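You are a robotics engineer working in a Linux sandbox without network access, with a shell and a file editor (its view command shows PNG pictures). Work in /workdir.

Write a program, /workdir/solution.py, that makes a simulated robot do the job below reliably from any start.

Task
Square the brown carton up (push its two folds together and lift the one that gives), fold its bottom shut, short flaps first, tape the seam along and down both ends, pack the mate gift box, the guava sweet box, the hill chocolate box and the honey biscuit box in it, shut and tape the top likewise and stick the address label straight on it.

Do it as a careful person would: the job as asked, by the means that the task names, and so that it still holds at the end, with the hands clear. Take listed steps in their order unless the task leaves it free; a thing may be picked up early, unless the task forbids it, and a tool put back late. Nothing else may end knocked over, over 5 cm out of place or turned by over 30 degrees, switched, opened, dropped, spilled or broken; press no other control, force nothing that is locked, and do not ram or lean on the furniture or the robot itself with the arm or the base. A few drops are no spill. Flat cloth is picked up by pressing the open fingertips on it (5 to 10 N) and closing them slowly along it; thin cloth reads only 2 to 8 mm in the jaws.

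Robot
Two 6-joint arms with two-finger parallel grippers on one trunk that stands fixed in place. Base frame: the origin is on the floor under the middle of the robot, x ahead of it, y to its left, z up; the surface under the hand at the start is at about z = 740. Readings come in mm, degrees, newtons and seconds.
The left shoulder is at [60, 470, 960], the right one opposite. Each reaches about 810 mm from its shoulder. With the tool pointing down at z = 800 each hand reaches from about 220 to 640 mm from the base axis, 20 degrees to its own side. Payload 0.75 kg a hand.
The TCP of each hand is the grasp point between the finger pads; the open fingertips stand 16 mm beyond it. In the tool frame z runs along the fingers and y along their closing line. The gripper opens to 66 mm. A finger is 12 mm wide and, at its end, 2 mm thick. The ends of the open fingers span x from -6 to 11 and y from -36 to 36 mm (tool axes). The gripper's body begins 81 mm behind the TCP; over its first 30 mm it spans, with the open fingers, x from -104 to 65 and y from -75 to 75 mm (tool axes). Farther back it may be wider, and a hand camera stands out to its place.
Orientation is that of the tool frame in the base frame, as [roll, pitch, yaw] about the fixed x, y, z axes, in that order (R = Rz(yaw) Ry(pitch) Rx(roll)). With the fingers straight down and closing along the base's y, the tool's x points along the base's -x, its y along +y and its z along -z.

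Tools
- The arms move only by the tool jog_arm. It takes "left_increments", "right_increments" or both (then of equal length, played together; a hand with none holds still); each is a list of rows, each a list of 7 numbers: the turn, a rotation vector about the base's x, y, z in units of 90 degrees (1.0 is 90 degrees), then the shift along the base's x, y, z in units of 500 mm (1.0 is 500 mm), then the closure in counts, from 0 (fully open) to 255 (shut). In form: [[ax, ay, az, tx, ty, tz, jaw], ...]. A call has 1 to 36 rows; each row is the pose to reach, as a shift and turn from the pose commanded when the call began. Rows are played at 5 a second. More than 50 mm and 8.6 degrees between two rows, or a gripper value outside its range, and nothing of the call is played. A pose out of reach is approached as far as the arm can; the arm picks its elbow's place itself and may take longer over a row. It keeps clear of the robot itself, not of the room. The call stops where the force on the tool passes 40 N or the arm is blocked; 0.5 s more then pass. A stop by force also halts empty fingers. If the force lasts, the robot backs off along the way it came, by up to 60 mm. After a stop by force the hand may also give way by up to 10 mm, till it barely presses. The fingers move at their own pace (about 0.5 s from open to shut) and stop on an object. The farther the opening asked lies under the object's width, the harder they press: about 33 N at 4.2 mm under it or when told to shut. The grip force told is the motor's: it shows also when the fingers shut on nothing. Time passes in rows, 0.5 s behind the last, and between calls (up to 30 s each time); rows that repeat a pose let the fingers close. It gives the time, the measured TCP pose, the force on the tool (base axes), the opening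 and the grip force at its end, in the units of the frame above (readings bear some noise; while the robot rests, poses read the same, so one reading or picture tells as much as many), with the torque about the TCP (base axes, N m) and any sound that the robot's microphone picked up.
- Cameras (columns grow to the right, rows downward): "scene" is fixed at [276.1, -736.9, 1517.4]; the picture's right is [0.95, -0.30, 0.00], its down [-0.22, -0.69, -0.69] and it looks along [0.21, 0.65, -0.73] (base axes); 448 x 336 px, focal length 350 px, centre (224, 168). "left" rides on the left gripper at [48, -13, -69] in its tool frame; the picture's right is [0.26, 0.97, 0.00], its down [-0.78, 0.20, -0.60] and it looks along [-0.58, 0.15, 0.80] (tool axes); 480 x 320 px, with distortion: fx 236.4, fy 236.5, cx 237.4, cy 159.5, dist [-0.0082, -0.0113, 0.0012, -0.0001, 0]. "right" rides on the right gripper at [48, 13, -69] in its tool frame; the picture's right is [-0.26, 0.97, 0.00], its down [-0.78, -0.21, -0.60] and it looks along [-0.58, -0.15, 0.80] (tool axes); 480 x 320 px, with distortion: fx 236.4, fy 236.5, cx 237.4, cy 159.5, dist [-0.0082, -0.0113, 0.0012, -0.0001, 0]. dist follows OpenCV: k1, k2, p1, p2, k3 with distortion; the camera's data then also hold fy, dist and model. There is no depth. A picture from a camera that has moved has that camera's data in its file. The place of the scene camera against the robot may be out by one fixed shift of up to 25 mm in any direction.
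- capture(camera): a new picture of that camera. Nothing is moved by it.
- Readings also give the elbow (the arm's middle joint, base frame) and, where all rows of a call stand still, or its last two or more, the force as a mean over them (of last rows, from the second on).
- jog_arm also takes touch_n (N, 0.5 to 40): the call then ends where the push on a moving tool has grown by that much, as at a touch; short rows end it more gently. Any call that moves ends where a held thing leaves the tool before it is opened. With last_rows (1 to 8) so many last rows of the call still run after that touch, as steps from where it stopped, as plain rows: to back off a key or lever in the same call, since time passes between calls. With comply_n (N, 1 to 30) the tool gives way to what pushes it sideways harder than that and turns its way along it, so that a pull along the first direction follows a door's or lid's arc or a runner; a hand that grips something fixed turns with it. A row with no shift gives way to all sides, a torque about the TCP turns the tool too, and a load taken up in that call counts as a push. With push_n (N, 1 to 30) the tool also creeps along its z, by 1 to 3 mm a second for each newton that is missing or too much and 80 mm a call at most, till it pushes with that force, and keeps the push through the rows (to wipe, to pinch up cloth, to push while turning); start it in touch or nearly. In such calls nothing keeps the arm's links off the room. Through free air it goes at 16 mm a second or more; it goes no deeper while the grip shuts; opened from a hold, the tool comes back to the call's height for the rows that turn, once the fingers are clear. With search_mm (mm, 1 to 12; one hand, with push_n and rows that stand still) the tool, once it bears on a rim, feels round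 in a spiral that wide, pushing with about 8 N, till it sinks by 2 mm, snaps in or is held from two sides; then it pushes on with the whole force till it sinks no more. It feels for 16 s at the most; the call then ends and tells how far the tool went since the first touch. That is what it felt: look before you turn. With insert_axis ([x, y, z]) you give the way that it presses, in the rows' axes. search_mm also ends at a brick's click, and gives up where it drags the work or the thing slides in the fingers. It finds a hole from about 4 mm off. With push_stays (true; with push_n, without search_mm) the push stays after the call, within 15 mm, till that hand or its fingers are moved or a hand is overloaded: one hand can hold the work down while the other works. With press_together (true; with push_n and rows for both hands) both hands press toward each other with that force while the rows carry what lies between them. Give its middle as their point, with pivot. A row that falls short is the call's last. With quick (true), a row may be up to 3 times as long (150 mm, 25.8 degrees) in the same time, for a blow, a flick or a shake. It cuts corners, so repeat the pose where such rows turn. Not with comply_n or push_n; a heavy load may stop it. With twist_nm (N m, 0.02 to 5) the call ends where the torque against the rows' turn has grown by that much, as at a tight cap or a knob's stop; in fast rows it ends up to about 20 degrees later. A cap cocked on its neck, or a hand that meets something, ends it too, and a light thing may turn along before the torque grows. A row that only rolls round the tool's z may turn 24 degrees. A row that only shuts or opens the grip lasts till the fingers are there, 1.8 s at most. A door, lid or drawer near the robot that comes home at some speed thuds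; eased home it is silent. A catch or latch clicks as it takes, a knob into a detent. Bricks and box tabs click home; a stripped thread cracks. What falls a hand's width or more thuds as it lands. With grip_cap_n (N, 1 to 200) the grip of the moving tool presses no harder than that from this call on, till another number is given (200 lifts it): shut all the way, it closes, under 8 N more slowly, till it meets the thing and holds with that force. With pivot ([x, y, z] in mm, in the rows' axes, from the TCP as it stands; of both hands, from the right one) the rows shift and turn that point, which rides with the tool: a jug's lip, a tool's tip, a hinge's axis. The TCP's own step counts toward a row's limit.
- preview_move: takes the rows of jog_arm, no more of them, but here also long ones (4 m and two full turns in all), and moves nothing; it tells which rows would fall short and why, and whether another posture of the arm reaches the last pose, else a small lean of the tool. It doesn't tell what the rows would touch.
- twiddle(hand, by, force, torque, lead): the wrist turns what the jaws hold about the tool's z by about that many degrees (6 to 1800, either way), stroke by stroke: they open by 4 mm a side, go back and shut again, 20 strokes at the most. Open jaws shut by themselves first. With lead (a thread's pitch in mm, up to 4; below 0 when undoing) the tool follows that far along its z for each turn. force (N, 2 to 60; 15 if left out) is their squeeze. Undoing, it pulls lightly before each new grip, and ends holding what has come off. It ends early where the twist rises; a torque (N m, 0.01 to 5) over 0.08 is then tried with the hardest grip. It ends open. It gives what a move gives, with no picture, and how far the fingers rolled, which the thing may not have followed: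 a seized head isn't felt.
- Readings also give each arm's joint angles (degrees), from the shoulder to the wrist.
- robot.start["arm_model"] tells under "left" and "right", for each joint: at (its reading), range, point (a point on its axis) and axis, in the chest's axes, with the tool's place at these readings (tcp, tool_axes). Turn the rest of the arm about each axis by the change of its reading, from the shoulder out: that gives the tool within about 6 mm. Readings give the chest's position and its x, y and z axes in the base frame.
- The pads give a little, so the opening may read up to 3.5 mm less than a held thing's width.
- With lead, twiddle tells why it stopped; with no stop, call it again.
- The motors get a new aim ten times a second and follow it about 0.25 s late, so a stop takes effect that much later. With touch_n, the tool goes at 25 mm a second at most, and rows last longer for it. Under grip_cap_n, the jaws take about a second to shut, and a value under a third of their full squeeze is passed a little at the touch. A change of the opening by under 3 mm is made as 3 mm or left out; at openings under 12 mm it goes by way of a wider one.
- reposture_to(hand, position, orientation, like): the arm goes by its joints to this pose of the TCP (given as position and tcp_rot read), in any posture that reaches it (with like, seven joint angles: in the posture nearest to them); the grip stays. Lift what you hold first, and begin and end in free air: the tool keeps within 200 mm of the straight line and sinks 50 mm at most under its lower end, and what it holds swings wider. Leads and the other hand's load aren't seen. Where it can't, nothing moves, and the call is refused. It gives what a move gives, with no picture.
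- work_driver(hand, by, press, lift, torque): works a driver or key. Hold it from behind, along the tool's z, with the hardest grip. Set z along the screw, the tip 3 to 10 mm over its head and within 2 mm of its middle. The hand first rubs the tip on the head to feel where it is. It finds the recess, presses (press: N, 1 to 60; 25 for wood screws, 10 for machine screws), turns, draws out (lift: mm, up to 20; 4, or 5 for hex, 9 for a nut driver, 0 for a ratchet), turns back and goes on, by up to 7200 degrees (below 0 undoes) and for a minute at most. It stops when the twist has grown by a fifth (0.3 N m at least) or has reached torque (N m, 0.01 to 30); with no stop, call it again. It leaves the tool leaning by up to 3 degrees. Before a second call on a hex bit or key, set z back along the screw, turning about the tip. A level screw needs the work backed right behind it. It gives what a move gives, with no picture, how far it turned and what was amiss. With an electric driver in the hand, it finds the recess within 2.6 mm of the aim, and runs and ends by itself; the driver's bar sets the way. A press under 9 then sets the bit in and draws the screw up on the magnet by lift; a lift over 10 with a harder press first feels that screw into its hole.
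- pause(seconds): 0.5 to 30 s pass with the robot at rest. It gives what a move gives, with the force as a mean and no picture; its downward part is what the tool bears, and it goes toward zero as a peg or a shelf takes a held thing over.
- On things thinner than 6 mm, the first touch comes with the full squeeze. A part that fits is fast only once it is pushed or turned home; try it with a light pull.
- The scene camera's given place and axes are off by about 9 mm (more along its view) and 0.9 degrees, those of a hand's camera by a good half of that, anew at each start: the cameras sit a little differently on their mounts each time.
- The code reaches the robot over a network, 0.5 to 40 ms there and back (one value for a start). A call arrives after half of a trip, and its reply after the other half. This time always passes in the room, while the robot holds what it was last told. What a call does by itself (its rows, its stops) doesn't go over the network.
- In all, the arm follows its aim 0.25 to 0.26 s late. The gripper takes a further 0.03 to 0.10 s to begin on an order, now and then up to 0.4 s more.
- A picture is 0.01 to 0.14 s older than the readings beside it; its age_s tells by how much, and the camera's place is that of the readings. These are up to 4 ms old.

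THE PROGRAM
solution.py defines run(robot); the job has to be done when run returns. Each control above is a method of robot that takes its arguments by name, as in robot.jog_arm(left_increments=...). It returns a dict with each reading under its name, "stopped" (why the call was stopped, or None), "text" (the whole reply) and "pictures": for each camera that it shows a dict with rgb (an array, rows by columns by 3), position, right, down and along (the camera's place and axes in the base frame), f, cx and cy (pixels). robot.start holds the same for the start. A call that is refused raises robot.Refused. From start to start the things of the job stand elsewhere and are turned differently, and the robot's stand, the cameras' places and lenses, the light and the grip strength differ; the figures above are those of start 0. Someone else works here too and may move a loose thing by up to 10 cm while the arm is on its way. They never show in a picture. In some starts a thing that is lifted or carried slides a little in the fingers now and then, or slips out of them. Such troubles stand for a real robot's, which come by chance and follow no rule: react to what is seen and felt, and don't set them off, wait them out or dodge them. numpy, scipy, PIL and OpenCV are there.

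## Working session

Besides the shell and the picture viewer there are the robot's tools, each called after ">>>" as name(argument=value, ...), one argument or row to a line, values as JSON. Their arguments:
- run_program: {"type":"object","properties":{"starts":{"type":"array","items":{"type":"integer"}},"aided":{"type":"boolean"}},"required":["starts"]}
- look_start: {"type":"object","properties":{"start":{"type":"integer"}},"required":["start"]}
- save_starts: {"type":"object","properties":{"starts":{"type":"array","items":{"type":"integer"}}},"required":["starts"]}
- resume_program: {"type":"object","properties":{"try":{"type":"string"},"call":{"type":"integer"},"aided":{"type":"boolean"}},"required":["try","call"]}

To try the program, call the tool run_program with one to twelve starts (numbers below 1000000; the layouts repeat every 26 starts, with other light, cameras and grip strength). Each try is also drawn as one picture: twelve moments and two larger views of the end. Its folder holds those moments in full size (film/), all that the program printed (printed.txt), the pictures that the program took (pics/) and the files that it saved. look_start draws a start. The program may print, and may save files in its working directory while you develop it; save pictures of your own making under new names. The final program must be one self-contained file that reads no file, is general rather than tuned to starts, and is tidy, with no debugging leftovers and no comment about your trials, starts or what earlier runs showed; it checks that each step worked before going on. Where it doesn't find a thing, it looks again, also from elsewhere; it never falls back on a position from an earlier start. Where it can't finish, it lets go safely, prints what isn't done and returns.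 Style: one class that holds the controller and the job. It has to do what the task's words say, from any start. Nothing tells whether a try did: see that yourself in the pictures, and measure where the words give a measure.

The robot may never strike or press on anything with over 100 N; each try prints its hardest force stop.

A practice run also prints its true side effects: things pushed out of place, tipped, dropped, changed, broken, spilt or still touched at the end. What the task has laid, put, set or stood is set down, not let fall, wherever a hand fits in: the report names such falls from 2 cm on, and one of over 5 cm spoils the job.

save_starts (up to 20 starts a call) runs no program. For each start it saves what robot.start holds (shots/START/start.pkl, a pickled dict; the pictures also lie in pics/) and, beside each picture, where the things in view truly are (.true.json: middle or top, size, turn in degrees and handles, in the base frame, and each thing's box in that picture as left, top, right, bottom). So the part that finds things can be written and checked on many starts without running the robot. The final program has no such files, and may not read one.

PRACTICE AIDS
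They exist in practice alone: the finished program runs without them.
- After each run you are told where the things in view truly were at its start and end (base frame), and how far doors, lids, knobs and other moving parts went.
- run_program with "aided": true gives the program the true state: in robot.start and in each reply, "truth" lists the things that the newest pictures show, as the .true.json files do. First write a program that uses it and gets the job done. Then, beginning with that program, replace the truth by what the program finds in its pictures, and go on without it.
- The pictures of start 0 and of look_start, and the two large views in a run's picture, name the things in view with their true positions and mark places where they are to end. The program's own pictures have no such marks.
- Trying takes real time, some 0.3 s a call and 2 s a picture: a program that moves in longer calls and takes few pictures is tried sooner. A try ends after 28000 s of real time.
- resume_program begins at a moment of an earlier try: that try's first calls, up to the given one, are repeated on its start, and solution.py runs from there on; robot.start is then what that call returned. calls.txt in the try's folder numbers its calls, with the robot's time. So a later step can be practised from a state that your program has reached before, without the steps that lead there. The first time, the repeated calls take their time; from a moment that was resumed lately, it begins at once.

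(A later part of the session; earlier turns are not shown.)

```bash
cd /workdir && cat src/a_head.py src/b_move.py
```

```text
"""Makes up, packs, tapes and labels a carton with two arms.

Lengths are in mm and angles in degrees. A pose is (TCP position, tool axes, opening).
The carton's own axes are `along` its seam, toward the robot, and `across` it, toward the left.
"""
import contextlib
import itertools
import re
from types import SimpleNamespace

import cv2
import numpy as np
from scipy.spatial.transform import Rotation

X, Y, Z = np.eye(3)
HANDS = LEFT, RIGHT = 'left', 'right'
SIDE = {LEFT: -1, RIGHT: 1}

# The robot.
SHOULDER = {LEFT: np.array([60.0, 470, 960]), RIGHT: np.array([60.0, -470, 960])}
UPPER_ARM, ELBOW_CRANK, FOREARM, WRIST, REACH = 305.9, 11.31, 300.0, 199.7, 590.0
JOINT_LOW = np.array([-175, -104, 33, -175, -105, -175])
JOINT_HIGH = np.array([175, 70, 178, 175, 126, 175])
OPEN, FINGERTIP = 66.0, 16.0
STICTION = np.array([.2, .15, .4, .12, .12, .2])
GIVE = np.array([.7, .43, .27, .7, .4, 2.4])  # degrees per N m
# Spread of an arm's faults: joint zeros, place of the arm, place and turn of its camera.
FAULT_SPREAD = np.array([1, .4, .4, 3, 1.5, 3, 3, 3, 3, 3.5, 3.5, 3.5, .5, .5, .5])
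EDGE_NOISE, CELL = 2.0, 4

# The things.
TABLE, TABLE_EDGE = 740.0, 225.0
HALF_LENGTH, HALF_WIDTH, WALL, FLAP = 122.0, 87.0, 101.0, 86.0
BOXES = {'mate gift box': ('green', (105, 55, 40)), 'guava sweet box': ('red', (90, 54, 34)),
         'hill chocolate box': ('purple', (100, 48, 26)), 'honey biscuit box': ('yellow', (85, 55, 40))}
BOX_POINTS = np.array([(a, b, 0) for a in np.linspace(-.5, .5, 5) for b in (-.5, 0, .5)])
LABEL, LABEL_HEIGHT = (114, 76), 75
HANDLE, BUTT, HUB, ROLLER = np.array([(-52, -17, 0), (-106, -17, 0), (37, 10.5, 0), (141.5, -50.5, 0)])
# Where the TCP holds the gun, and the tool's axes in the gun's once it has sagged in the jaws.
GUN_GRIP, GUN_SAG = np.array([-56, -17, -2.0]), Rotation.from_euler('xy', (180, -51), degrees=True).as_matrix()
GUN_HULL = np.array([(x, y, z) for x, y in ((153, -58), (60, -48), (-153, -28), (-153, -6), (-5, 45), (37, 63), (80, 45)) for z in (-29, 29)])
# Where both arms reach the carton well, as (x, y, yaw of `across`).
BOTTOM_SPOT, TURN_SPOT, PACK_SPOT, TOP_SPOT = (372, -90, 67), (312, -85, 85), (360, -25, 85), (392, -90, 67)
# For each box: its place along the seam, the tool's lean toward the robot, and where along the box it is held.
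STACKS = {'mate gift box': (-52, 30, 0), 'hill chocolate box': (-52, 30, 0),
          'guava sweet box': (60, -3, -18), 'honey biscuit box': (60, -3, -18)}
# Colours as log(red / green) and log(blue / green), less those of the table.
TINTS = [('table', 0, 0), ('table', .07, -.09), ('table', -.05, .07), ('grey', .17, .22), ('grey', .1, .36),
         ('green', -.27, -.2), ('red', 1.1, .27), ('red', .75, .27), ('purple', .48, .68),
         ('yellow', .3, -.5), ('yellow', .5, -.7), ('card', .38, -.06), ('card', .53, -.2),
         ('orange', .8, -.15), ('orange', .8, -.55)]


def vec(*parts):
    return np.array(parts, float)


def norm(v):
    return float(np.linalg.norm(v))


def unit(v):
    return v / (norm(v) + 1e-12)


def wrap(angle, period=360):
    return (angle + period / 2) % period - period / 2


def sin(angle):
    return np.sin(np.radians(angle))


def cos(angle):
    return np.cos(np.radians(angle))


def heading(yaw):
    return vec(cos(yaw), sin(yaw), 0)


def yaw_of(v):
    return np.degrees(np.arctan2(v[1], v[0]))


def turn(rotation_vector):
    return cv2.Rodrigues(np.radians(rotation_vector))[0]


def turn_of(matrix):
    return Rotation.from_matrix(matrix).as_rotvec(degrees=True)


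def axes(z, x):
    """Tool axes with the fingers along z and the camera's side toward x."""
    z = unit(z)
    y = unit(np.cross(z, x))
    return np.column_stack([np.cross(y, z), y, z])


def leaning(camera_side, *leans):
    """Axes of a tool that points down and leans by each (direction, angle)."""
    return axes(-Z - sum(way * sin(angle) / cos(angle) for way, angle in leans), camera_side)


def tips_at(point, tool, opening, side=0):
    """The pose with the fingertips' middle (or, by `side`, one fingertip) at a point."""
    return point - tool @ vec(0, side * opening / 2, FINGERTIP), tool, opening


def shifted(pose, shift=0, opening=None):
    return pose[0] + shift, pose[1], pose[2] if opening is None else opening


def backed(pose, distance, opening=None):
    return shifted(pose, -distance * pose[1][:, 2], opening)


def raised(pose):
    return shifted(backed(pose, 25), 35 * Z)


def between(a, b, share):
    return a[0] + (b[0] - a[0]) * share, turn(turn_of(b[1] @ a[1].T) * share) @ a[1], b[2]


def steps(a, b, step, swing):
    return max(norm(b[0] - a[0]) / step, norm(turn_of(b[1] @ a[1].T)) / swing)


def watching(hand, eye, target, roll=0, opening=OPEN):
    """The pose from which a hand's camera sees a target just clear of the fingertips."""
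    tool = axes(target - eye, (SHOULDER[hand] - eye) * (1, 1, 0) - 400 * Z) @ turn(Z * roll) @ turn(Y * 22)
    return eye - tool @ vec(48, 13 * SIDE[hand], -69), tool, opening


def forward(hand, q):
    """TCP, tool axes and elbow at these joint angles."""
    side = SIDE[hand]
    upper = turn(Z * side * q[0]) @ turn(Y * (q[1] + ELBOW_CRANK))
    lower = upper @ turn(Y * (q[2] - ELBOW_CRANK))
    tool = lower @ turn(Z * side * q[3]) @ turn(Y * q[4]) @ turn(Z * side * q[5])
    elbow = SHOULDER[hand] + upper[:, 2] * UPPER_ARM
    return elbow + lower[:, 2] * FOREARM + tool[:, 2] * WRIST, tool, elbow


def inverse(hand, pose, flipped=False):
    """Joint angles for a pose; the arm is stretched toward one that is out of reach."""
    side = SIDE[hand]
    wrist = pose[0] - pose[1][:, 2] * WRIST - SHOULDER[hand]
    bend = np.degrees(np.arccos(np.clip((wrist @ wrist - UPPER_ARM ** 2 - FOREARM ** 2)
                                        / (2 * UPPER_ARM * FOREARM), -1, 1)))
    lean = yaw_of((wrist[2], norm(wrist[:2]))) - yaw_of((UPPER_ARM + FOREARM * cos(bend), FOREARM * sin(bend)))
    m = (turn(Z * yaw_of(wrist)) @ turn(Y * (lean + bend))).T @ pose[1]
    roll, pitch, spin = yaw_of(m[:, 2]), np.degrees(np.arccos(np.clip(m[2, 2], -1, 1))), yaw_of((-m[2, 0], m[2, 1]))
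    if flipped:
        roll, pitch, spin = wrap(roll + 180), -pitch, wrap(spin + 180)
    return vec(side * yaw_of(wrist), lean - ELBOW_CRANK, bend + ELBOW_CRANK, side * roll, pitch, side * spin)


def nudged(hand, pose, q, change):
    """A pose after a small change of its joint angles `q`."""
    (a, a_tool, _), (b, b_tool, _) = forward(hand, q), forward(hand, q + change)
    return pose[0] + b - a, b_tool @ a_tool.T @ pose[1], pose[2]


def sag(q):
    """How far the joints give under the arm's own weight."""
    return vec(0, sin(q[1] + ELBOW_CRANK) + .43 * sin(q[1] + q[2]), .62 * sin(q[1] + q[2]), 0, 0, 0)


def pressing(hand, pose, force):
    """The pose to aim at so that the soft joints put a force on the fingertips at a pose."""
    q = inverse(hand, pose)
    tips = np.array([backed(nudged(hand, pose, q, d), -FINGERTIP)[0] for d in np.eye(6)]) - backed(pose, -FINGERTIP)[0]
    return nudged(hand, pose, q, GIVE * np.degrees(tips @ force) / 1000)


def leeway(hand, pose, flipped=False):
    """Degrees between a pose and the nearest joint limit; below zero it is out of reach."""
    q = inverse(hand, pose, flipped)
    spare = REACH - norm(pose[0] - pose[1][:, 2] * WRIST - SHOULDER[hand])
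    return min((q - JOINT_LOW).min(), (JOINT_HIGH - q).min(), spare / 2)


def hull(opening):
    """Points on the outside of the gripper, in tool axes."""
    points = [(x * (6 + .4 * min(d, 57)), y * (opening / 2 + 2 + .5 * min(d, 57)), d)
              for d in (0, 15, 30, 52, 75) for x in (-1, 1) for y in (-1, 1)]
    points += itertools.product((-22, 22), (-75, -38, 0, 38, 75), (92, 121))
    points += itertools.product((-122, -85, -50), (-25, 25), (109, 156))
    points += itertools.product((42, 72), (-22, 22), (83, 110))
    points += itertools.product((-30, 30), (-30, 30), (160, 200, 240))
    return np.array(points) * (1, 1, -1) + Z * FINGERTIP


def block(foot, yaw, size):
    """An upright block as (middle, axes, half size)."""
    return vec(*foot) + Z * size[2] / 2, turn(Z * yaw), vec(*size) / 2


def askew(size, x, y, z, yaw, roll, pitch):
    """A block that is tilted about its middle."""
    middle, frame, half = block((x, y, z), yaw, size)
    return middle, frame @ turn(Y * pitch) @ turn(X * roll), half


def box_at(size, x, y, yaw, z=TABLE, roll=0, pitch=0):
    """A box by the middle of its underside; one that is propped up on something is higher, and may be tilted."""
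    return SimpleNamespace(size=size, foot=vec(x, y, z), yaw=yaw, roll=roll, pitch=pitch)


def clearance(points, blocks):
    """Least distance from points to blocks, negative inside."""
    return min((np.abs((points - middle) @ frame) - half).max(1).min() for middle, frame, half in blocks)


def quad(corner, a, b):
    return np.array([corner, corner + a, corner + a + b, corner + b])


def plate(middle, a, b):
    return quad(middle - a / 2 - b / 2, a, b)


def faces(middle, frame, half):
    """The top and the sides of a block."""
    a, b, c = (frame * half).T
    return np.array([plate(middle + c, 2 * a, 2 * b)] + [plate(middle + s * u, 2 * v, 2 * c)
                                                         for u, v in ((a, b), (b, a)) for s in (-1, 1)])


def flat_shape(x, y, yaw, gape=0):
    """The flat carton, by the middle of its left fold, the way to the right one, and how far its sheets gape."""
    fold, u, w = vec(x, y, TABLE), heading(yaw), heading(yaw + 90)
    sheets = (2, 170, 267, 10.5, 0, 1), (170, 410, 275, 13, 1, 0), (2, 240, 274, 3, 0, 0), (240, 410, 267, 6, 0, 1)
    return np.array([quad(fold + u * a + Z * (z + up * gape) - w * width / 2, u * (b - a) + Z * rise * gape, w * width)
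                     for a, b, width, z, up, rise in sheets])


def tube_shape(x, y, yaw, angle):
    """The opened carton on its side, given like the flat one, with the angle at its right foot."""
    u, w = heading(yaw), heading(yaw + 90)
    foot, floor, wall = vec(x, y, TABLE + 2), u * 2 * HALF_LENGTH, (u * cos(angle) + Z * sin(angle)) * 2 * HALF_WIDTH
    return np.array([plate(foot + floor / 2 + k * (wall + 2 * Z), floor, w * 275) for k in (0, 1)]
                    + [plate(foot + wall / 2 + k * floor + (4 * k - 2) * u, wall, w * 267) for k in (0, 1)])


def carton_shape(rim, x, y, yaw, shear, near, far, back, front):
    """The standing carton, with its flaps folded in by the four angles."""
    a, b, quads = heading(yaw + 90) * (HALF_LENGTH + 1.5), heading(yaw + shear) * (HALF_WIDTH + 1.5), []
    quads.append(plate(vec(x, y, TABLE), 2 * a, 2 * b))
    for out, side, top, angle in (a, b, rim - 4, near), (-a, b, rim - 4, far), (b, a, rim, back), (-b, a, rim, front):
        inward = unit(np.cross(np.cross(out, side), side))
        quads.append(quad(vec(x, y, TABLE) + out - side, 2 * side, Z * (top - TABLE)))
        width = side - 3 * unit(side)
        quads.append(quad(vec(x, y, top) + out - width, 2 * width, FLAP * (Z * cos(angle) + inward * sin(angle))))
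    return np.array(quads)


def on_gun(points, x, y, yaw, side):
    """Where points of the gun are when it lies on the table."""
    return points * vec(1, side, side) @ turn(Z * yaw).T + (x, y, TABLE + 29)


def gun_shape(x, y, yaw, side):
    """The red parts of the tape gun: its handle and the hub of the roll, which a plate covers on one side."""
    if side < 0:
        return on_gun(faces(vec(-101, -17, 0), np.eye(3), vec(52, 11, 15)), x, y, yaw, side)
    rim = [HUB + 36 * heading(a) + 27 * Z for a in range(0, 360, 20)]
    hub = [[HUB + 27 * Z, rim[k - 2], rim[k - 1], rim[k]] for k in range(0, 18, 2)]
    return on_gun(np.vstack([faces(vec(-93, -17, 0), np.eye(3), vec(60, 11, 15)), hub]), x, y, yaw, side)


def tape_shape(roller, frame):
    """The side of the gun's roll, and of the tape from there round the roller, that faces the carton."""
    bends = [HUB - ROLLER + 52 * heading(a) for a in (170, 220, 270)] + [11 * heading(a) for a in (265, 330)]
    return np.array([quad(a - 23 * Z, b - a, 46 * Z) for a, b in zip(bends, bends[1:])]) @ frame.T + roller


def label_shape(x, y, z, yaw, droop):
    """The label by the middle of its held end; the farther from there, the more steeply it hangs."""
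    pieces = [LABEL[0] / 4 * (heading(yaw) * cos(droop * share) - Z * sin(droop * share)) for share in (0, .6, .9, 1)]
    return np.array([plate(vec(x, y, z) + end - piece / 2, piece, LABEL[1] * heading(yaw + 90))
                     for piece, end in zip(pieces, np.cumsum(pieces, 0))])


def outline(quads, shape):
    """Points on the outline of quads in a picture, as (face, edge, share of it, outward normal)."""
    sides = np.roll(quads, -1, 1) - quads
    length = np.linalg.norm(sides, axis=2)
    counts = np.clip(length // 5, 1, 60).astype(int).ravel()
    face, edge = np.divmod(np.repeat(np.arange(len(counts)), counts), 4)
    share = np.concatenate([(np.arange(n) + .5) / n for n in counts])
    point = quads[face, edge] + share[:, None] * sides[face, edge]
    normal = sides[face, edge][:, ::-1] * (1, -1) / (length[face, edge, None] + 1e-9)

    def covered(p):
        offset = p[:, None, None] - quads
        cross = sides[..., 0] * offset[..., 1] - sides[..., 1] * offset[..., 0]
        return ((cross > 0).all(2) | (cross < 0).all(2)).any(1)

    ahead, behind = covered(point + .4 * normal), covered(point - .4 * normal)
    keep = (ahead != behind) & (point > 5).all(1) & (point < vec(shape[1], shape[0]) - 6).all(1)
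    return face[keep], edge[keep], share[keep], (normal * np.where(ahead, -1, 1)[:, None])[keep]


def sample(image, pixels):
    pixels = pixels.astype(np.float32)
    return cv2.remap(image, pixels[..., 0], pixels[..., 1], cv2.INTER_LINEAR)


class CartonJob:
    """The controller and the job. A step that cannot be done raises RuntimeError."""

    def __init__(self, robot):
        self.robot, self.now = robot, robot.start
        self.fault = {h: np.zeros(15) for h in HANDS}
        self.goal, self.lead, self.aim, self.command, self.drift = {}, {}, {}, {}, {}
        for hand in HANDS:
            self.take_up(hand, self.unsagged(hand))
        self.load = {h: np.zeros((0, 3)) for h in HANDS}
        self.table_tint = {h: vec(-.18, -.22) for h in HANDS}
        self.cells = np.stack(np.broadcast_arrays(*np.mgrid[140:800:CELL, -820:520:CELL], TABLE), -1)
        self.obstacles = {'table': block((400, 0, TABLE - 100), 0, (2000, 3000, 100)),
                          'stand': block((0, 0, 0), 0, (376, 1230, 833))}
        self.floor = self.tabletop = self.keep_free = self.flat = self.tube = self.carton = self.gun_home = self.label = None
        self.gun = vec(450, -520, 0, 0)  # x, y, yaw, and 1 if its hub is up, -1 if down, 0 if it has yet to be found
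        self.boxes, self.packed, self.heard, self.unsure, self.owed = {}, [], '', set(), {}
        self.ajar = self.gun_aside = 0

    # Moving

    def joints(self, hand):
        return np.delete(self.now[hand + '_joint angles'], 2)

    def read(self, hand):
        """The pose that the motors tell."""
        tool = Rotation.from_euler('xyz', self.now[hand + '_tcp_rot'], degrees=True).as_matrix()
        return vec(*self.now[hand + '_position']), tool, self.now[hand + '_grip_width']

    def unsagged(self, hand):
        """The command that would hold the hand where it is."""
        return nudged(hand, self.read(hand), self.joints(hand), -sag(self.joints(hand)))

    def flipped(self, hand):
        return self.joints(hand)[4] < 0

    def corrected(self, hand, pose, sign, flipped=None):
        """Turns a motor pose into the true one (sign 1), or a true one into the motors' (sign -1)."""
        fault = sign * self.fault[hand]
        q = inverse(hand, pose, self.flipped(hand) if flipped is None else flipped)
        return shifted(nudged(hand, pose, q, fault[:6]), fault[6:9])

    def pose(self, hand):
        return self.corrected(hand, self.read(hand), 1)

    def tips(self, hand, side=0):
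        position, tool, opening = self.pose(hand)
        return position + tool @ vec(0, side * opening / 2, FINGERTIP)

    def lag(self, hand):
        return self.goal[hand][0] - self.pose(hand)[0]

    def force(self, hand):
        return vec(*self.now.get(hand + '_mean force', self.now[hand + '_force']))

    def holds(self, hand, width, play=5):
        return abs(self.read(hand)[2] + 1 - width) < play

    def take_up(self, hand, command):
        """Starts afresh from the pose that the robot holds as its command."""
        q = inverse(hand, command, self.flipped(hand))
        self.command[hand], self.aim[hand] = command, nudged(hand, command, q, sag(q))
        self.goal[hand], self.drift[hand] = self.corrected(hand, self.aim[hand], 1), (q + sag(q), np.zeros(6))
        self.drop_lead(hand)

    def commanded(self, hand, aim):
        """The pose to command so that the joints, which sag and stick, come to a motor pose."""
        q, (last, drift) = inverse(hand, aim, self.flipped(hand)), self.drift[hand]
        drift = np.clip(drift + (q - last) / .15, -1, 1)
        self.aim[hand], self.drift[hand] = aim, (q, drift)
        return nudged(hand, aim, q, (STICTION + vec(0, sag(q)[1] / 2, 0, 0, 0, 0)) * drift - sag(q))

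    def send(self, rows, **options):
        """Plays rows of motor poses. Returns why it stopped: None, 'touch', 'slip' or 'jam'."""
        pace = 3 if 'quick' in options else 1
        queue = [{h: self.commanded(h, r[min(k, len(r) - 1)]) for h, r in rows.items()} for k in range(max(map(len, rows.values())))]
        while queue:
            part, done, queue, self.owed = [self.command], [], [self.owed | row for row in queue], {}
            for k, row in enumerate(queue):
                count = 1 + int(max(steps(part[-1][h], row[h], 49 * pace, 8.4 * pace) for h in row))
                part, done = part + [{h: between(part[-1][h], row[h], (n + 1) / count) for h in row} for n in range(count)], done + [k] * count
            increments = {h + '_increments': [np.r_[turn_of(r[h][1] @ part[0][h][1].T) / 90, (r[h][0] - part[0][h][0]) / 500,
                                                    np.clip(255 * (1 - r[h][2] / OPEN), 0, 255)].tolist()
                                              for r in part[1:37]] for h in queue[0]}
            self.now = self.robot.jog_arm(**increments, **options)
            self.heard += ' '.join(re.findall('heard:.*', self.now['text']))
            short = re.search(r'out of reach.*?row (\d+).*short by ([\d.]+) mm', self.now['text'])
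            why = self.now['stopped'] or short and float(short.group(2)) > 14 and short.group(0)
            if not why:
                k = int(short.group(1)) if short else 36
                self.command = self.command | part[:k + 1][-1]
                self.unsure.update(rows if short else ())
                queue = queue[done[k]:] if len(done) > k else []
                continue
            number = re.search(r'row (\d+)', why)
            k = int(np.clip(int(number.group(1)) if number else 1, 1, len(done)))
            self.owed = {h: queue[0].get(h, self.command[h]) for h in HANDS if h not in rows}
            self.command = self.command | part[k]
            for hand in HANDS:
                self.command[hand] = shifted(self.unsagged(hand), 0, self.command[hand][2])
                self.unsure.add(hand)
            if 'held thing' in why and not any(len(self.load[h]) for h in HANDS):
                queue = queue[done[k - 1] + 1:] or queue[-1:]
                continue
            for hand in rows:
                self.take_up(hand, self.command[hand])
            return 'touch' if 'as was asked' in why else 'slip' if 'held thing' in why else 'jam'
        return None

    def move(self, ways, step=30, swing=7, hold=0, **options):
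        """Takes the hands in straight lines, and together, through their lists of poses."""
        rows, last = {h: [] for h in ways}, dict(self.aim)
        for poses in zip(*ways.values()):
            aims = {h: self.corrected(h, (p[0] + self.lead[h][0], self.lead[h][1] @ p[1], p[2]), -1)
                    for h, p in zip(ways, poses)}
            count = max(1, int(np.ceil(max(steps(last[h], aims[h], step, swing) for h in ways))))
            for h in ways:
                rows[h] += [between(last[h], aims[h], (k + 1) / count) for k in range(count)]
            last = aims
        self.goal.update({h: way[-1] for h, way in ways.items()})
        return self.send({h: r + r[-1:] * hold for h, r in rows.items()}, **options)

    def go(self, hand, *poses, **options):
        return self.move({hand: poses}, **options)

    def grip(self, hands, opening, **options):
        self.goal.update({h: shifted(self.goal[h], 0, opening) for h in hands})
        return self.send({h: [shifted(self.aim[h], 0, opening)] for h in hands}, **options)

    def correct_lead(self, hand, gain=1.0, limit=45):
        shift, twist = self.lead[hand]
        shift = shift + gain * self.lag(hand)
        miss = turn_of(self.goal[hand][1] @ self.pose(hand)[1].T)
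        self.lead[hand] = unit(shift) * min(norm(shift), limit), turn(miss * (gain == 1)) @ twist

    def settle(self, hands, tolerance=2.5, tries=2):
        """Makes up for the soft joints until the hands stand at their goals."""
        for _ in range(tries):
            if max(norm(self.lag(h)) for h in hands) < tolerance:
                return
            for h in hands:
                self.correct_lead(h)
            self.move({h: [self.goal[h]] for h in hands})

    def follow(self, ways, gain=.6, limit=30):
        """Leads the hands through poses against a load, pose by pose. Returns whether they got through."""
        for poses in zip(*ways.values()):
            stop = self.move({h: [p] for h, p in zip(ways, poses)}, step=12)
            if stop == 'jam' or max(norm(self.force(h)) for h in ways) > limit:
                return False
            for h in ways:
                self.correct_lead(h, gain)
        return True

    def feel_down(self, hands):
        """Lowers the hands in small steps till they no longer follow."""
        for _ in range(8):
            before = {h: self.tips(h)[2] for h in hands}
            self.move({h: [shifted(self.goal[h], -4 * Z)] for h in hands}, hold=1)
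            hands = [h for h in hands if before[h] - self.tips(h)[2] > 1.5]
            if not hands:
                return

    def drop_lead(self, *hands):
        self.lead.update({h: (np.zeros(3), np.eye(3)) for h in hands})

    def body(self, hand, pose):
        """Points on the gripper, its load and the underside of the forearm."""
        forearm = np.linspace(pose[0] - pose[1][:, 2] * WRIST, forward(hand, inverse(hand, pose))[2], 5) - 30 * Z
        return np.vstack([np.vstack([hull(pose[2]), self.load[hand]]) @ pose[1].T + pose[0], forearm])

    def blocks(self, *without):
        return [b for name, b in self.obstacles.items() if name not in without]

    def route(self, hand, start, end, opening, blocks):
        """Joint angles along a free way between two sets of them, lifted as little as needed."""
        def lifted(q, angle):
            up = forward(hand, q - vec(0, angle, 0, 0, 0, 0))
            pose = up[0] + (forward(hand, q)[1] - up[1])[:, 2] * WRIST, forward(hand, q)[1]
            return np.clip(inverse(hand, pose, q[4] < 0), JOINT_LOW, JOINT_HIGH)

        best = None
        for rise, fall in (0, 0), (10, 0), (0, 10), (10, 10), (20, 8), (8, 20), (20, 20), (32, 15), (15, 32), (35, 35):
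            knots = [start] + [lifted(q, a) for q, a in ((start, rise), (end, fall)) if a] + [end]
            way = np.vstack([start] + [np.linspace(a, b, 2 + int(np.abs(b - a).max() / 3))[1:]
                                       for a, b in zip(knots, knots[1:])])
            poses = [(*forward(hand, q)[:2], opening) for q in way]
            gaps = np.array([clearance(self.body(hand, p), blocks) for p in poses])
            gone = np.cumsum([0] + [norm(a[0] - b[0]) for a, b in zip(poses, poses[1:])])
            spare = (gaps - np.minimum(22, np.minimum(gaps[0] + gone / 8, gaps[-1] + (gone[-1] - gone) / 8))).min()
            if best is None or spare > best[0] + 2:
                best = spare, way
            if spare > -4:
                break
        return best[1]

    def travel(self, ways, step=75, swing=16, hold=1):
        """Takes the hands quickly by their joints through lists of poses, round what is in the way."""
        rows = {}
        for hand, way in ways.items():
            blocks, flipped = self.blocks(), self.flipped(hand)
            for other in set(HANDS) - set(ways):
                position, tool, _ = self.pose(other)
                blocks.append((position + tool @ vec(-20, 0, -140), tool, vec(95, 70, 70)))
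            last, poses, q = self.aim[hand], [], inverse(hand, self.aim[hand], flipped)
            for pose in way:
                if leeway(hand, pose, flipped) < -8:
                    raise RuntimeError(f'the {hand} hand does not reach {pose[0].round()}')
                route = self.route(hand, q, inverse(hand, self.corrected(hand, pose, -1), flipped), pose[2], blocks)
                fine = [(*forward(hand, a + (b - a) * k / 3)[:2], pose[2]) for a, b in zip(route, route[1:]) for k in (1, 2, 3)]
                for this, following in zip(fine, fine[1:] + [None]):
                    if following is None or steps(last, following, step, swing) > 1:
                        poses.append(last := this)
                q = route[-1]
            rows[hand] = poses + poses[-1:] * hold
            self.goal[hand] = way[-1]
        self.drop_lead(*ways)
        stop = self.send(rows, quick=True)
        if stop == 'jam':
            raise RuntimeError('an arm was stopped on its way')
        for hand in self.unsure & set(ways) if hold and not stop else ():
            (position, tool, opening), aim, read = self.command[hand], self.aim[hand], self.read(hand)
            self.command[hand] = position + read[0] - aim[0], read[1] @ aim[1].T @ tool, opening
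            self.unsure.remove(hand)
        return stop

    def repose(self, hand, pose, flipped):
        """Goes to a pose in free air, with the wrist bent the other way if need be."""
        if flipped == self.flipped(hand):
            self.travel({hand: [pose]})
            return
        aim = shifted(self.corrected(hand, pose, -1, flipped), 0, self.aim[hand][2])
        self.now = self.robot.reposture_to(
            hand=hand, position=aim[0].tolist(), like=np.insert(inverse(hand, aim, flipped), 2, 0).tolist(),
            orientation=Rotation.from_matrix(aim[1]).as_euler('xyz', degrees=True).tolist())
        if self.now['stopped']:
            raise RuntimeError('an arm was stopped on its way')
        self.take_up(hand, aim)
        self.unsure.discard(hand)
        self.owed.pop(hand, None)

    def resting(self, hand):
        return watching(hand, vec(300, -SIDE[hand] * 330 - 70, 1180), vec(345, -90, 845))
```

```bash
cd /workdir && cat src/c_see.py src/d_start.py
```

```text
    # Seeing

    def look(self, hand):
        """A picture from a hand's camera, with a mask for each colour."""
        reply = self.robot.capture(camera=hand)
        return self.view_of(hand, reply['pictures'][hand], self.joints(hand), self.read(hand))

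    def view_of(self, hand, shot, joints, pose):
        lens = np.array([[shot['f'], 0, shot['cx']], [0, shot.get('fy', shot['f']), shot['cy']], [0, 0, 1]])
        rgb = cv2.undistort(shot['rgb'], lens, vec(*shot.get('dist', [0] * 5))).astype(np.float32)
        view = SimpleNamespace(hand=hand, lens=lens, rgb=rgb, joints=joints, eye=vec(*shot['position']),
                               axes=np.column_stack([shot['right'], shot['down'], shot['along']]))
        fingers = np.zeros(rgb.shape[:2], np.uint8)
        for side in (-1, 1):
            corners = [vec(x * (8 + .325 * d), side * (pose[2] / 2 - 2 + y * (6 + .46 * d)), FINGERTIP + 2 - d)
                       for d in (0, 72) for x in (-1, 1) for y in (0, 1)]
            pixels = self.project(view, corners @ pose[1].T + pose[0], np.zeros(15))
            cv2.fillConvexPoly(fingers, cv2.convexHull(pixels.astype(np.int32)), 1)
        scene = rgb[..., 1][(fingers == 0) & (rgb.min(2) < 190)]
        smooth = cv2.GaussianBlur(rgb, (0, 0), .7) * np.float32(np.clip(105 / np.median(scene), 1, 2.5))
        light = np.log(smooth + 8)
        tint = light[..., ::2] - light[..., 1:2]
        table = (np.abs(tint - self.table_tint[hand]).max(2) < .13) & (tint.max(2) < -.06) & (smooth[..., 1] > 50)
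        if table.mean() > .05:
            self.table_tint[hand] = np.median(tint[table], 0)
        tint = tint - self.table_tint[hand].astype(np.float32)
        nearest = np.argmin([(tint[..., 0] - r) ** 2 + (tint[..., 1] - b) ** 2 for _, r, b in TINTS], 0)
        names = [name for name, _, _ in TINTS]
        nearest[(smooth.max(2) < 13) | (fingers > 0) & (smooth.max(2) < 90)] = names.index('grey')
        masks = {name: (np.array(names) == name)[nearest].astype(np.float32) for name in set(names)}
        masks['white'] = masks['grey'] * (smooth.min(2) > 150)
        masks['hidden'] = cv2.morphologyEx(masks['grey'] - masks['white'], cv2.MORPH_OPEN, np.ones((4, 4)))
        for name, size in ('card', 5), ('white', 7), ('red', 7), ('purple', 7), ('yellow', 7), ('green', 11):
            solid = cv2.medianBlur(masks[name], 3)
            masks[name] = cv2.morphologyEx(solid, cv2.MORPH_CLOSE, cv2.getStructuringElement(cv2.MORPH_ELLIPSE, (size, size)))
        eye, frame = self.camera(view)
        rays = np.dstack([*np.mgrid[:rgb.shape[0], :rgb.shape[1]][::-1], np.ones(rgb.shape[:2])]) @ (frame @ np.linalg.inv(lens)).T
        floor = (eye[0] - TABLE_EDGE) * rays[..., 2] > (eye[2] - TABLE) * rays[..., 0]
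        masks['unclear'] = np.maximum(masks['hidden'], floor)  # the floor has the colour of card
        view.masks = masks
        return view

    def camera(self, view, fault=None):
        """The true place and axes of the camera that took a view."""
        fault = self.fault[view.hand] if fault is None else fault
        read, tool, _ = forward(view.hand, view.joints)
        true, true_tool, _ = forward(view.hand, view.joints + fault[:6])
        eye = true + fault[6:9] + true_tool @ ((view.eye - read) @ tool + fault[9:12])
        return eye, true_tool @ tool.T @ view.axes @ turn(fault[12:])

    def project(self, view, points, fault=None):
        eye, frame = self.camera(view, fault)
        rays = (points - eye) @ frame @ view.lens.T
        return rays[..., :2] / np.maximum(rays[..., 2:], 1)

    def floor_map(self, views, colour, height):
        """Per cell of the table: 1 where the views show the colour at that height, -1 where another, 0 if hidden."""
        votes, weights = 0, 1e-3
        for view in views:
            pixels = self.project(view, self.cells + Z * height)
            rays = self.cells + Z * height - view.eye
            seen = sample(1 - view.masks['hidden'] * (.7 if colour == 'white' else 1), pixels)
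            seen = seen * (rays[..., 2] ** 2 / (rays ** 2).sum(2)) ** 2
            votes, weights = votes + seen * (2 * sample(view.masks[colour], pixels) - 1), weights + seen
        return (votes / (weights + .05)).astype(np.float32)

    def scan(self, views, colour, height, size, yaws, allowed=True):
        """Where a level rectangle of a colour fits best, as (x, y, yaw) and a score up to 1."""
        chart, best = self.floor_map(views, colour, height), (None, -1)
        half = int(np.hypot(*size) / 2 / CELL) + 6
        grid = np.stack(np.mgrid[-half:half + 1, -half:half + 1], -1) * CELL
        for yaw in yaws:
            out = (np.abs(grid @ turn(Z * yaw)[:2, :2]) - vec(*size) / 2).max(2)
            inner, rim = out < 0, (out > 3) & (out < 22)
            score = cv2.filter2D(chart, -1, (.6 * inner / inner.sum() - .4 * rim / rim.sum()).astype(np.float32),
                                 borderType=cv2.BORDER_CONSTANT) * allowed
            if score.max() > best[1]:
                best = vec(*self.cells[np.unravel_index(score.argmax(), score.shape)][:2], yaw), score.max()
        return best

    def cover(self, views, shape, guess, strides):
        """Shifts a model of card until its silhouettes cover the card in the views."""
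        charts = [cv2.resize((2 * v.masks['card'] - 1) * (1 - v.masks['unclear']), None, fx=.25, fy=.25, interpolation=cv2.INTER_AREA)
                  for v in views]

        def score(values):
            total = 0
            for view, chart in zip(views, charts):
                silhouette = np.zeros(chart.shape, np.uint8)
                for corners in np.clip(self.project(view, shape(values)) * 2, -8000, 8000).astype(np.int32):
                    cv2.fillConvexPoly(silhouette, corners, 1, shift=3)
                total += (chart * silhouette).sum()
            return total

        best = vec(*guess)
        for scale, stride in itertools.product((4, 4, 4, 2, 2, 1, 1), np.diag(strides)[np.nonzero(strides)]):
            best = max((best, best + stride * scale, best - stride * scale), key=score)
        return best

    def edges(self, view, colour, quads, reach):
        """Seeks the colour's edge across the model's outline: which points, their normals and where it was found."""
        face, edge, share, normal = outline(self.project(view, quads), view.rgb.shape)
        if not len(face):
            return None
        start = self.project(view, quads[face, edge] * (1 - share[:, None]) + quads[face, (edge + 1) % 4] * share[:, None])
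        steps = np.arange(-reach - 4, reach + 4.1, .5)
        lines = start[:, None] + steps[:, None] * normal[:, None]
        total = np.cumsum(sample(view.masks[colour], lines), 1)
        fall, where = (2 * total[:, 8:-8] - total[:, :-16] - total[:, 16:]) / 8, steps[8:-8] + .25
        best = np.argmax(fall - .25 * np.abs(where) / reach, 1)
        shades = sample(view.rgb, lines)
        slope = np.linalg.norm(shades[:, 2:] - shades[:, :-2], axis=2) ** 3 * (np.abs(steps[1:-1] - where[best, None]) < 1.8)
        found = start + normal * (slope @ steps[1:-1] / (slope.sum(1) + 1e-9))[:, None]
        shown = 1 - view.masks['unclear' if colour == 'card' else 'hidden'] * (colour != 'white')
        good = (fall.max(1) > .55) & (sample(shown, (found + 4 * normal)[None])[0] > .5)
        open_view = sample(shown, (start + 4 * normal)[None])[0] > .5
        return SimpleNamespace(view=view, face=face[good], edge=edge[good], share=share[good, None],
                               normal=normal[good], found=found[good], expected=(open_view | good).sum())

    def fit(self, views, model, guess, spread, reaches=(14, 8, 4, 3), calibrate=False, play=2):
        """Fits a model, which gives (colour, quads) pairs, to the outlines in the views.

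        With `calibrate` the arms' faults are fitted along with it. Returns the values, their
        uncertainty, and the share of the outline in view that agrees within `play` pixels."""
        n = len(guess)
        prior, spread = vec(*guess), vec(*spread)
        values = prior.copy()
        if calibrate:
            prior, spread = np.r_[prior, np.zeros(30)], np.r_[spread, FAULT_SPREAD, FAULT_SPREAD]
            values = np.r_[values, self.fault[LEFT], self.fault[RIGHT]]

        def faults(v):
            return dict(zip(HANDS, v[n:].reshape(2, -1))) if calibrate else self.fault

        def misses(v):
            parts, fault, out = model(v[:n]), faults(v), []
            for k, m in marks:
                quads = parts[k][1]
                points = quads[m.face, m.edge] * (1 - m.share) + quads[m.face, (m.edge + 1) % 4] * m.share
                out.append(((self.project(m.view, points, fault[m.view.hand]) - m.found) * m.normal).sum(1))
            return np.concatenate(out)

        for reach in reaches:
            marks = [(k, self.edges(view, colour, quads, reach))
                     for view in views for k, (colour, quads) in enumerate(model(values[:n]))]
            marks = [(k, m) for k, m in marks if m]
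            if sum(len(m.face) for _, m in marks) < 8:
                return values[:n], spread[:n], 0
            miss = left = misses(values)
            slope = np.array([misses(values + step) - miss for step in np.eye(len(values)) * .02]).T / .02
            for scale in (reach, reach / 2, reach / 4, reach / 4):
                weighted = slope.T / (1 + (left / scale) ** 2) / EDGE_NOISE ** 2
                information = weighted @ slope + np.diag(spread ** -2.0)
                step = -np.linalg.solve(information, weighted @ miss + (values - prior) / spread ** 2)
                left = miss + slope @ step
            values = values + step
            self.fault = faults(values)
        agree = (np.abs(left) < play).sum() / sum(m.expected for _, m in marks)
        return values[:n], np.sqrt(np.diag(np.linalg.inv(information)))[:n], agree

    # Finding the things

    def survey(self):
        """Finds everything on the table, and learns from these pictures how the arms' readings err."""
        stations = {LEFT: [((290, 260, 1200), (430, 130), 0), ((300, 90, 1120), (400, -110), 60),
                           ((440, 200, 1110), (430, -20), -55), ((330, 330, 1130), (430, 260), -20),
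                           ((340, 290, 1130), (270, 250), 0)],
                    RIGHT: [((290, -340, 1220), (430, -270), 0), ((400, -480, 1130), (410, -300), 55),
                            ((330, -190, 1130), (410, -230), -60), ((370, -540, 1130), (460, -520), 10),
                            ((360, -520, 1130), (290, -540), 10)]}
        views = []
        for station in zip(*stations.values()):
            self.travel({h: [watching(h, vec(*eye), vec(*target, TABLE), roll)]
                         for h, (eye, target, roll) in zip(HANDS, station)})
            views += [self.look(h) for h in HANDS]
        self.study(views)

    def study(self, views):
        x, y = self.cells[..., 0], self.cells[..., 1]
        place, score = self.scan(views[1::2], 'card', 10, (410, 270), range(-135, -44, 5), x > 220)
        if score < .3:
            raise RuntimeError('the flat carton is not to be seen')
        guess = place - 205 * heading(place[2])
        self.flat, _, agree = self.fit(views, lambda v: [('card', flat_shape(*v))], guess, (50, 50, 10),
                                       (32, 20, 12, 6, 4), calibrate=True)
        if agree < .5:
            raise RuntimeError('the flat carton does not look as it should')
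        table = cv2.morphologyEx((self.floor_map(views, 'table', 0) > .3).astype(np.uint8), cv2.MORPH_OPEN, np.ones((7, 7)))
        self.tabletop = cv2.fillConvexPoly(np.zeros_like(table), cv2.convexHull(cv2.findNonZero(table)), 1) > 0
        found = {name: self.seek_box(name, views, y > place[1]) for name in BOXES}
        found = {name: box for name, box in found.items() if box is not None}

        def model(v):
            return [('card', flat_shape(*v[:3]))] + [(BOXES[name][0], faces(*block((*w[:2], TABLE), w[2], BOXES[name][1])))
                                                     for name, w in zip(found, v[3:].reshape(-1, 3))]

        guess = np.r_[self.flat, np.ravel([(*box.foot[:2], box.yaw) for box in found.values()])]
        values = self.fit(views, model, guess, (50, 50, 10) * (len(found) + 1), (6, 4, 3), calibrate=True)[0]
        self.flat = values[:3]
        for name, w in zip(found, values[3:].reshape(-1, 3)):
            self.note_box(name, box_at(BOXES[name][1], *w))
        self.seek_label(views)
        self.seek_gun(views, y < place[1])
        self.floor = self.floor_map(views, 'table', 0) > 0
        for box in found.values():
            self.floor |= np.hypot(x - box.foot[0], y - box.foot[1]) < 75
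        self.floor &= self.tabletop
        self.keep_free = self.body(LEFT, self.at_folds(*self.flat_spot(-90))[LEFT])
        self.goal = {h: self.corrected(h, self.aim[h], 1) for h in HANDS}

    def seek_box(self, name, views, region=True, expected=None):
        """Looks for a box: where it is expected, else anywhere, lying flat, on its side or propped up."""
        colour, flat = BOXES[name]

        def guesses():
            if expected:
                yield expected, 0
            for size, ways in ((flat, [(0, 0, 0, 0)]), ((flat[0], flat[2], flat[1]), [(.12, 0, 0, 0)]),
                               (flat, [(.2, 36, 0, 0), (.2, 24, 0, 28), (.2, 24, 0, -28), (.2, 14, 32, 0), (.2, 14, -32, 0)])):
                place, score = self.scan(views, colour, size[2] + ways[0][1] / 2, size[:2], range(0, 180, 10), self.tabletop & region)
                for handicap, up, *tilt in ways if score > .4 else ():
                    yield box_at(size, *place, TABLE + up, *tilt), handicap

        best = None, .62
        for box, handicap in guesses():
            leeways = ((20, 20, 12, 10, 12, 12), (24, 14, 8, 4, 3)) if box.foot[2] > TABLE else ((20, 20, 1.5, 10, .1, .1), (14, 8, 4, 3))
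            (x, y, z, yaw, *tilt), doubt, agree = self.fit(views, lambda v: [(colour, faces(*askew(box.size, *v)))],
                                                           (*box.foot, box.yaw, box.roll, box.pitch), *leeways, play=3)
            if agree - handicap > best[1] and doubt[:2].max() < 6:
                best = box_at(box.size, x, y, yaw, *((z, *tilt) if z > TABLE + 8 else ())), agree - handicap
            if best[1] > .78:
                break
        return best[0]

    def note_box(self, name, box):
        self.boxes[name], self.obstacles[name] = box, block(box.foot, box.yaw, box.size)

    def see_boxes(self, views):
        """Notes the boxes that have been moved since they were last seen."""
        for name in set(self.boxes) - set(self.packed):
            box = self.seek_box(name, views, self.cells[..., 1] > -200, self.boxes[name])
            if box and norm(box.foot - self.boxes[name].foot) > 12:
                self.note_box(name, box)

    def seek_label(self, views):
        """Looks for the label on its feeder; its yaw points from its free end into the feeder."""
        place, score = self.scan(views, 'white', LABEL_HEIGHT, LABEL, range(-60, 61, 6),
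                                 self.tabletop & (self.cells[..., 1] > self.flat[1] - 60))
        if score < .4:
            return False
        self.label = self.fit(views, lambda v: [('white', faces(*block((*v[:2], TABLE), v[2], (*LABEL, LABEL_HEIGHT)))[:1])],
                              place, (20, 20, 10), (8, 4, 3))[0]
        self.note_label()
        return True

    def note_label(self):
        foot, yaw = vec(*self.label[:2], TABLE), self.label[2]
        self.obstacles['feeder'] = block(foot + 26 * heading(yaw), yaw, (122, 120, LABEL_HEIGHT + 1))
        self.obstacles['label'] = block(foot + (LABEL_HEIGHT - 4) * Z, yaw, (*LABEL, 8))

    def seek_gun(self, views, region):
        """Looks for the tape gun on the table by its red handle; the roll tells which way round it lies."""
        handle, score = self.scan(views, 'red', 42, (116, 24), range(-90, 90, 6), self.tabletop & region)
        if score < .35:
            return False
        roll = np.maximum(self.floor_map(views, 'red', 56), self.floor_map(views, 'orange', 52)).clip(0) * self.tabletop

        def roll_seen(place):
            return roll[np.linalg.norm(self.cells[..., :2] - on_gun(HUB, *place)[:2], axis=2) < 52].sum() * CELL ** 2

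        guess = max(((*on_gun(vec(93, 17, 0), *handle[:2], yaw, side)[:2], yaw, side)
                     for yaw in (handle[2], handle[2] + 180) for side in (1, -1)), key=roll_seen)
        values, _, agree = self.fit(views, lambda v: [('red', gun_shape(*v, guess[3]))], guess[:3], (25, 25, 10), (16, 8, 4, 3))
        if agree < .55 or roll_seen(guess) < 700:
            return False
        self.note_gun(vec(*values, guess[3]))
        return True

    def note_gun(self, place):
        self.gun, self.obstacles['gun'] = place, block((*place[:2], TABLE), place[2], (307, 125, 58))

    def search(self, hand, what, seek, near):
        """Looks from further and further places round `near` until seek(views) succeeds."""
        views = []
        for offset in (0, 0), (0, 160), (0, -160), (130, 0), (-130, -60), (-130, 120):
            target = vec(*(near[:2] + offset), TABLE)
            toward = unit((SHOULDER[hand] - target) * (1, 1, 0))
            poses = [watching(hand, target + toward * back + Z * 400, target) for back in range(40, 400, 40)]
            poses = [p for p in poses if leeway(hand, p) > 5]
            if poses:
                self.repose(hand, poses[0], False)
                views.append(self.look(hand))
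                if seek(views):
                    return
        raise RuntimeError(f'the {what} is not to be seen')

    # The boxes

    def box_grip(self, box, end, lean, offset=0, tilt=0):
        """The open jaws astride a box, with the camera toward one of its ends."""
        way = heading(box.yaw) * end
        height = max(box.size[2] - 18, 6 + OPEN / 2 * sin(abs(tilt)))
        return tips_at(box.foot + way * offset + Z * height, turn(way * (tilt + end * box.roll)) @ leaning(way, (way, lean)), OPEN)

    def free_grip(self, hand, blocks, *grip, tilts=(0, 9, -9, 17, -17)):
        """Such a grip that the hand can reach, tilted sideways as little as it must be; else None."""
        for tilt in tilts:
            pose = self.box_grip(*grip, tilt)
            if (all(leeway(hand, p) > 3 for p in (pose, backed(pose, 50), raised(pose)))
                    and all(clearance(self.body(hand, p), blocks) > 4 for p in (pose, backed(pose, 50)))):
                return pose
        return None

    def packing_ends(self, name, box):
        """The ends of a box with which the left hand can take it as it must for packing."""
        blocks = self.blocks(name, 'table', 'carton') + [block((*PACK_SPOT[:2], TABLE), PACK_SPOT[2], (200, 265, 195))]
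        return [end for end in (1, -1) if box.foot[2] == TABLE and self.free_grip(LEFT, blocks, box, end, *STACKS[name][1:])]

    def well_placed(self, name, box):
        shape = block(box.foot, box.yaw, box.size)
        return (faces(*shape)[..., 1].min() > max(105, self.flat[1] + 60) and clearance(self.keep_free, [shape]) > 14
                and bool(self.packing_ends(name, box)))

    def box_grips(self, hand, blocks, box):
        return [(end, lean) for lean in (0, 15, -15, 28, -25, 38) for end in (1, -1) if self.free_grip(hand, blocks, box, end, lean, 0)]

    def room_round(self, box, blocks, floor):
        """The least gap between a box and the blocks; below zero also if it is not wholly on the given cells."""
        points = box.foot + 10 * Z + BOX_POINTS * box.size @ turn(Z * box.yaw).T
        cells = np.round((points - self.cells[0, 0])[:, :2] / CELL).astype(int)
        return clearance(points, blocks) if floor[tuple(np.clip(cells, 0, np.array(floor.shape) - 1).T)].all() else -1

    def parking_plan(self, name, hand, suits, span):
        """A grip on a box, a free spot in a span of y that suits it, and the pose there."""
        box, blocks = self.boxes[name], self.blocks(name, 'table')
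        grips = self.box_grips(hand, blocks, box)[:3]
        floor = cv2.erode(self.floor.astype(np.uint8), np.ones((7, 7)))
        spots = sorted(itertools.product(range(240, 640, 15), range(*span, 15), range(0, 180, 15)),
                       key=lambda s: s[1] + .5 * abs(s[0] - 340) + .4 * abs(s[2] - 90))
        for gap, (x, y, yaw) in itertools.product((34, 24), spots if grips else ()):
            spot = box_at(box.size, x, y, yaw)
            if norm((spot.foot - SHOULDER[hand])[:2]) > 720 or self.room_round(spot, blocks, floor) < gap:
                continue
            for (end, lean), way in itertools.product(grips, (1, -1)) if suits(spot) else ():
                if place := self.free_grip(hand, blocks, spot, way, lean, 0, tilts=[0] if hand == LEFT else (0, 12, -12)):
                    return end, lean, spot, shifted(place, 0, 0)
        return None

    def find_box(self, name, hand=LEFT):
        def seek(views):
            box = self.seek_box(name, views, self.cells[..., 1] > -330)
            if box:
                self.note_box(name, box)
            return box

        self.search(hand, name, seek, self.boxes[name].foot if name in self.boxes else vec(400, 150, TABLE))

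    def take_box(self, hand, name, end, lean, offset=0):
        """Looks closely at a box and grips it. Returns False if it has to be planned anew."""
        box, blocks = self.boxes[name], self.blocks(name, 'table')
        grip = self.free_grip(hand, blocks, box, end, lean, offset) or self.box_grip(box, end, lean, offset)
        stations = [shifted(backed(grip, back), grip[1][:, 0] * aside + up * Z) for back, aside, up in ((105, 22, 0), (75, 0, 0), (40, 0, 45))]
        self.travel({hand: [max(stations, key=lambda p: min(leeway(hand, p), clearance(self.body(hand, p), blocks) - 5, 3))]})
        seen = self.seek_box(name, [self.look(hand)], np.linalg.norm(self.cells - box.foot, axis=2) < 150, box)
        if not seen:
            self.find_box(name, hand)
            return False
        self.note_box(name, seen)
        if norm(seen.foot - box.foot) > 14 or abs(wrap(seen.yaw - box.yaw)) > 10 or seen.size != box.size:
            return False
        twist = turn(Z * (seen.yaw - box.yaw))
        grip = seen.foot + twist @ (grip[0] - box.foot), twist @ grip[1], OPEN
        self.go(hand, backed(grip, 36))
        self.settle([hand])
        self.go(hand, grip, step=15)
        if self.lag(hand) @ grip[1][:, 2] < 9:
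            self.grip([hand], 0, grip_cap_n=14)
            if self.holds(hand, box.size[1] + 2, 7):
                upright = self.box_grip(seen, end, lean, offset)
                corners = faces(*self.obstacles.pop(name)).reshape(-1, 3)
                self.load[hand] = (corners - upright[0]) @ upright[1]
                return True
        self.go(hand, grip, backed(grip, 70), step=20, grip_cap_n=200)
        return False

    def carried(self, hand, name, stop):
        """Whether the box is still in the hand; if not, it is looked for where it fell."""
        if not stop and self.holds(hand, self.boxes[name].size[1] + 2, 7):
            return True
        self.load[hand] = np.zeros((0, 3))
        self.boxes[name] = box_at(self.boxes[name].size, *self.tips(hand)[:2], 0)
        self.go(hand, backed(self.goal[hand], 40, OPEN), grip_cap_n=200)
        self.find_box(name, hand)
        return False

    def put_box(self, hand):
        self.grip([hand], OPEN, grip_cap_n=200)
        self.load[hand] = np.zeros((0, 3))

    def park(self, name, relay):
        """Tries to move a box out of the carton's way or, as a relay, to where the left hand reaches it well.

        Returns False if there is no way to."""
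        def handy(spot):
            return any(self.free_grip(LEFT, self.blocks(name, 'table'), spot, end, 0, 0) for end in (1, -1))

        hand = RIGHT if relay else LEFT
        plan = (self.parking_plan(name, hand, handy, (-90, 200)) if relay else
                self.parking_plan(name, hand, lambda spot: self.well_placed(name, spot), (150, 460)))
        if not plan:
            return False
        end, lean, spot, place = plan
        other = LEFT if relay else RIGHT
        if relay or self.goal[RIGHT][0][1] > -250:
            self.travel({other: [shifted(self.resting(other), -SIDE[other] * 120 * Y)]})
        if self.take_box(hand, name, end, lean):
            stop = self.travel({hand: [raised(self.goal[hand]), raised(place)]}, step=55, swing=14, hold=0)
            if self.carried(hand, name, stop) and self.carried(hand, name, self.go(hand, shifted(place, -2 * Z), step=20)):
                self.put_box(hand)
                self.go(hand, backed(place, 60, OPEN))
                self.note_box(name, spot)
        return True

    def drag_box(self, name):
        """Draws a box that the jaws cannot get round into the open, with a fingertip on its top.

        Returns False if there is no need or no way to."""
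        box, blocks = self.boxes[name], self.blocks(name, 'table')

        def spot(way, distance):
            return box_at(box.size, *(box.foot + way * distance)[:2], box.yaw, box.foot[2])

        def on_box(way, side, distance, up):
            tool = leaning(side * np.cross(Z, way), (way, 15))
            return tips_at(spot(way, distance).foot + (box.size[2] + up) * Z, tool, OPEN, np.sign(tool[:, 1] @ -way))

        def room(way, side, distance):
            poses = [on_box(way, side, *place) for place in itertools.product((0, distance / 2, distance), (0, 60))]
            if (min(min(leeway(LEFT, p), clearance(self.body(LEFT, p), blocks)) for p in poses) < 4
                    or min(self.room_round(spot(way, d), blocks, self.tabletop) for d in range(20, distance, 15)) < 2):
                return 0
            end = spot(way, distance - 15)
            return bool(self.box_grips(LEFT, blocks, end)) * self.room_round(end, blocks, self.tabletop) / (distance + 50)

        if self.box_grips(LEFT, blocks, box):
            return False
        way, side, distance = max(itertools.product(map(heading, range(0, 360, 20)), (1, -1), (55, 85, 120)), key=lambda plan: room(*plan))
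        if room(way, side, distance) <= 0:
            return False
        self.travel({LEFT: [on_box(way, side, 0, 60)]})
        self.go(LEFT, on_box(way, side, 0, 8), step=20, hold=1)
        self.feel_down([LEFT])
        press = self.pose(LEFT)[0][2] - on_box(way, side, 0, 7)[0][2]
        self.go(LEFT, on_box(way, side, 0, press), on_box(way, side, distance + 8, press), step=12, hold=1)
        self.go(LEFT, on_box(way, side, distance, 60))
        self.note_box(name, spot(way, distance))
        self.find_box(name)
        return True

    def make_room(self):
        """Moves the boxes that lie where the carton will be worked on; returns whether there were any to move."""
        for name in BOXES:
            if name not in self.boxes:
                self.find_box(name)
        for moves in range(14):
            astray = sorted((n for n in BOXES if not self.well_placed(n, self.boxes[n])), key=lambda n: -self.boxes[n].foot[1])
            if not (any(self.park(name, relay) for relay in (False, True) for name in astray) or any(map(self.drag_box, astray))):
                break
        if min(box.foot[1] for box in self.boxes.values()) < 120:
            raise RuntimeError('a box is in the way and cannot be moved')
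        return moves > 0
```

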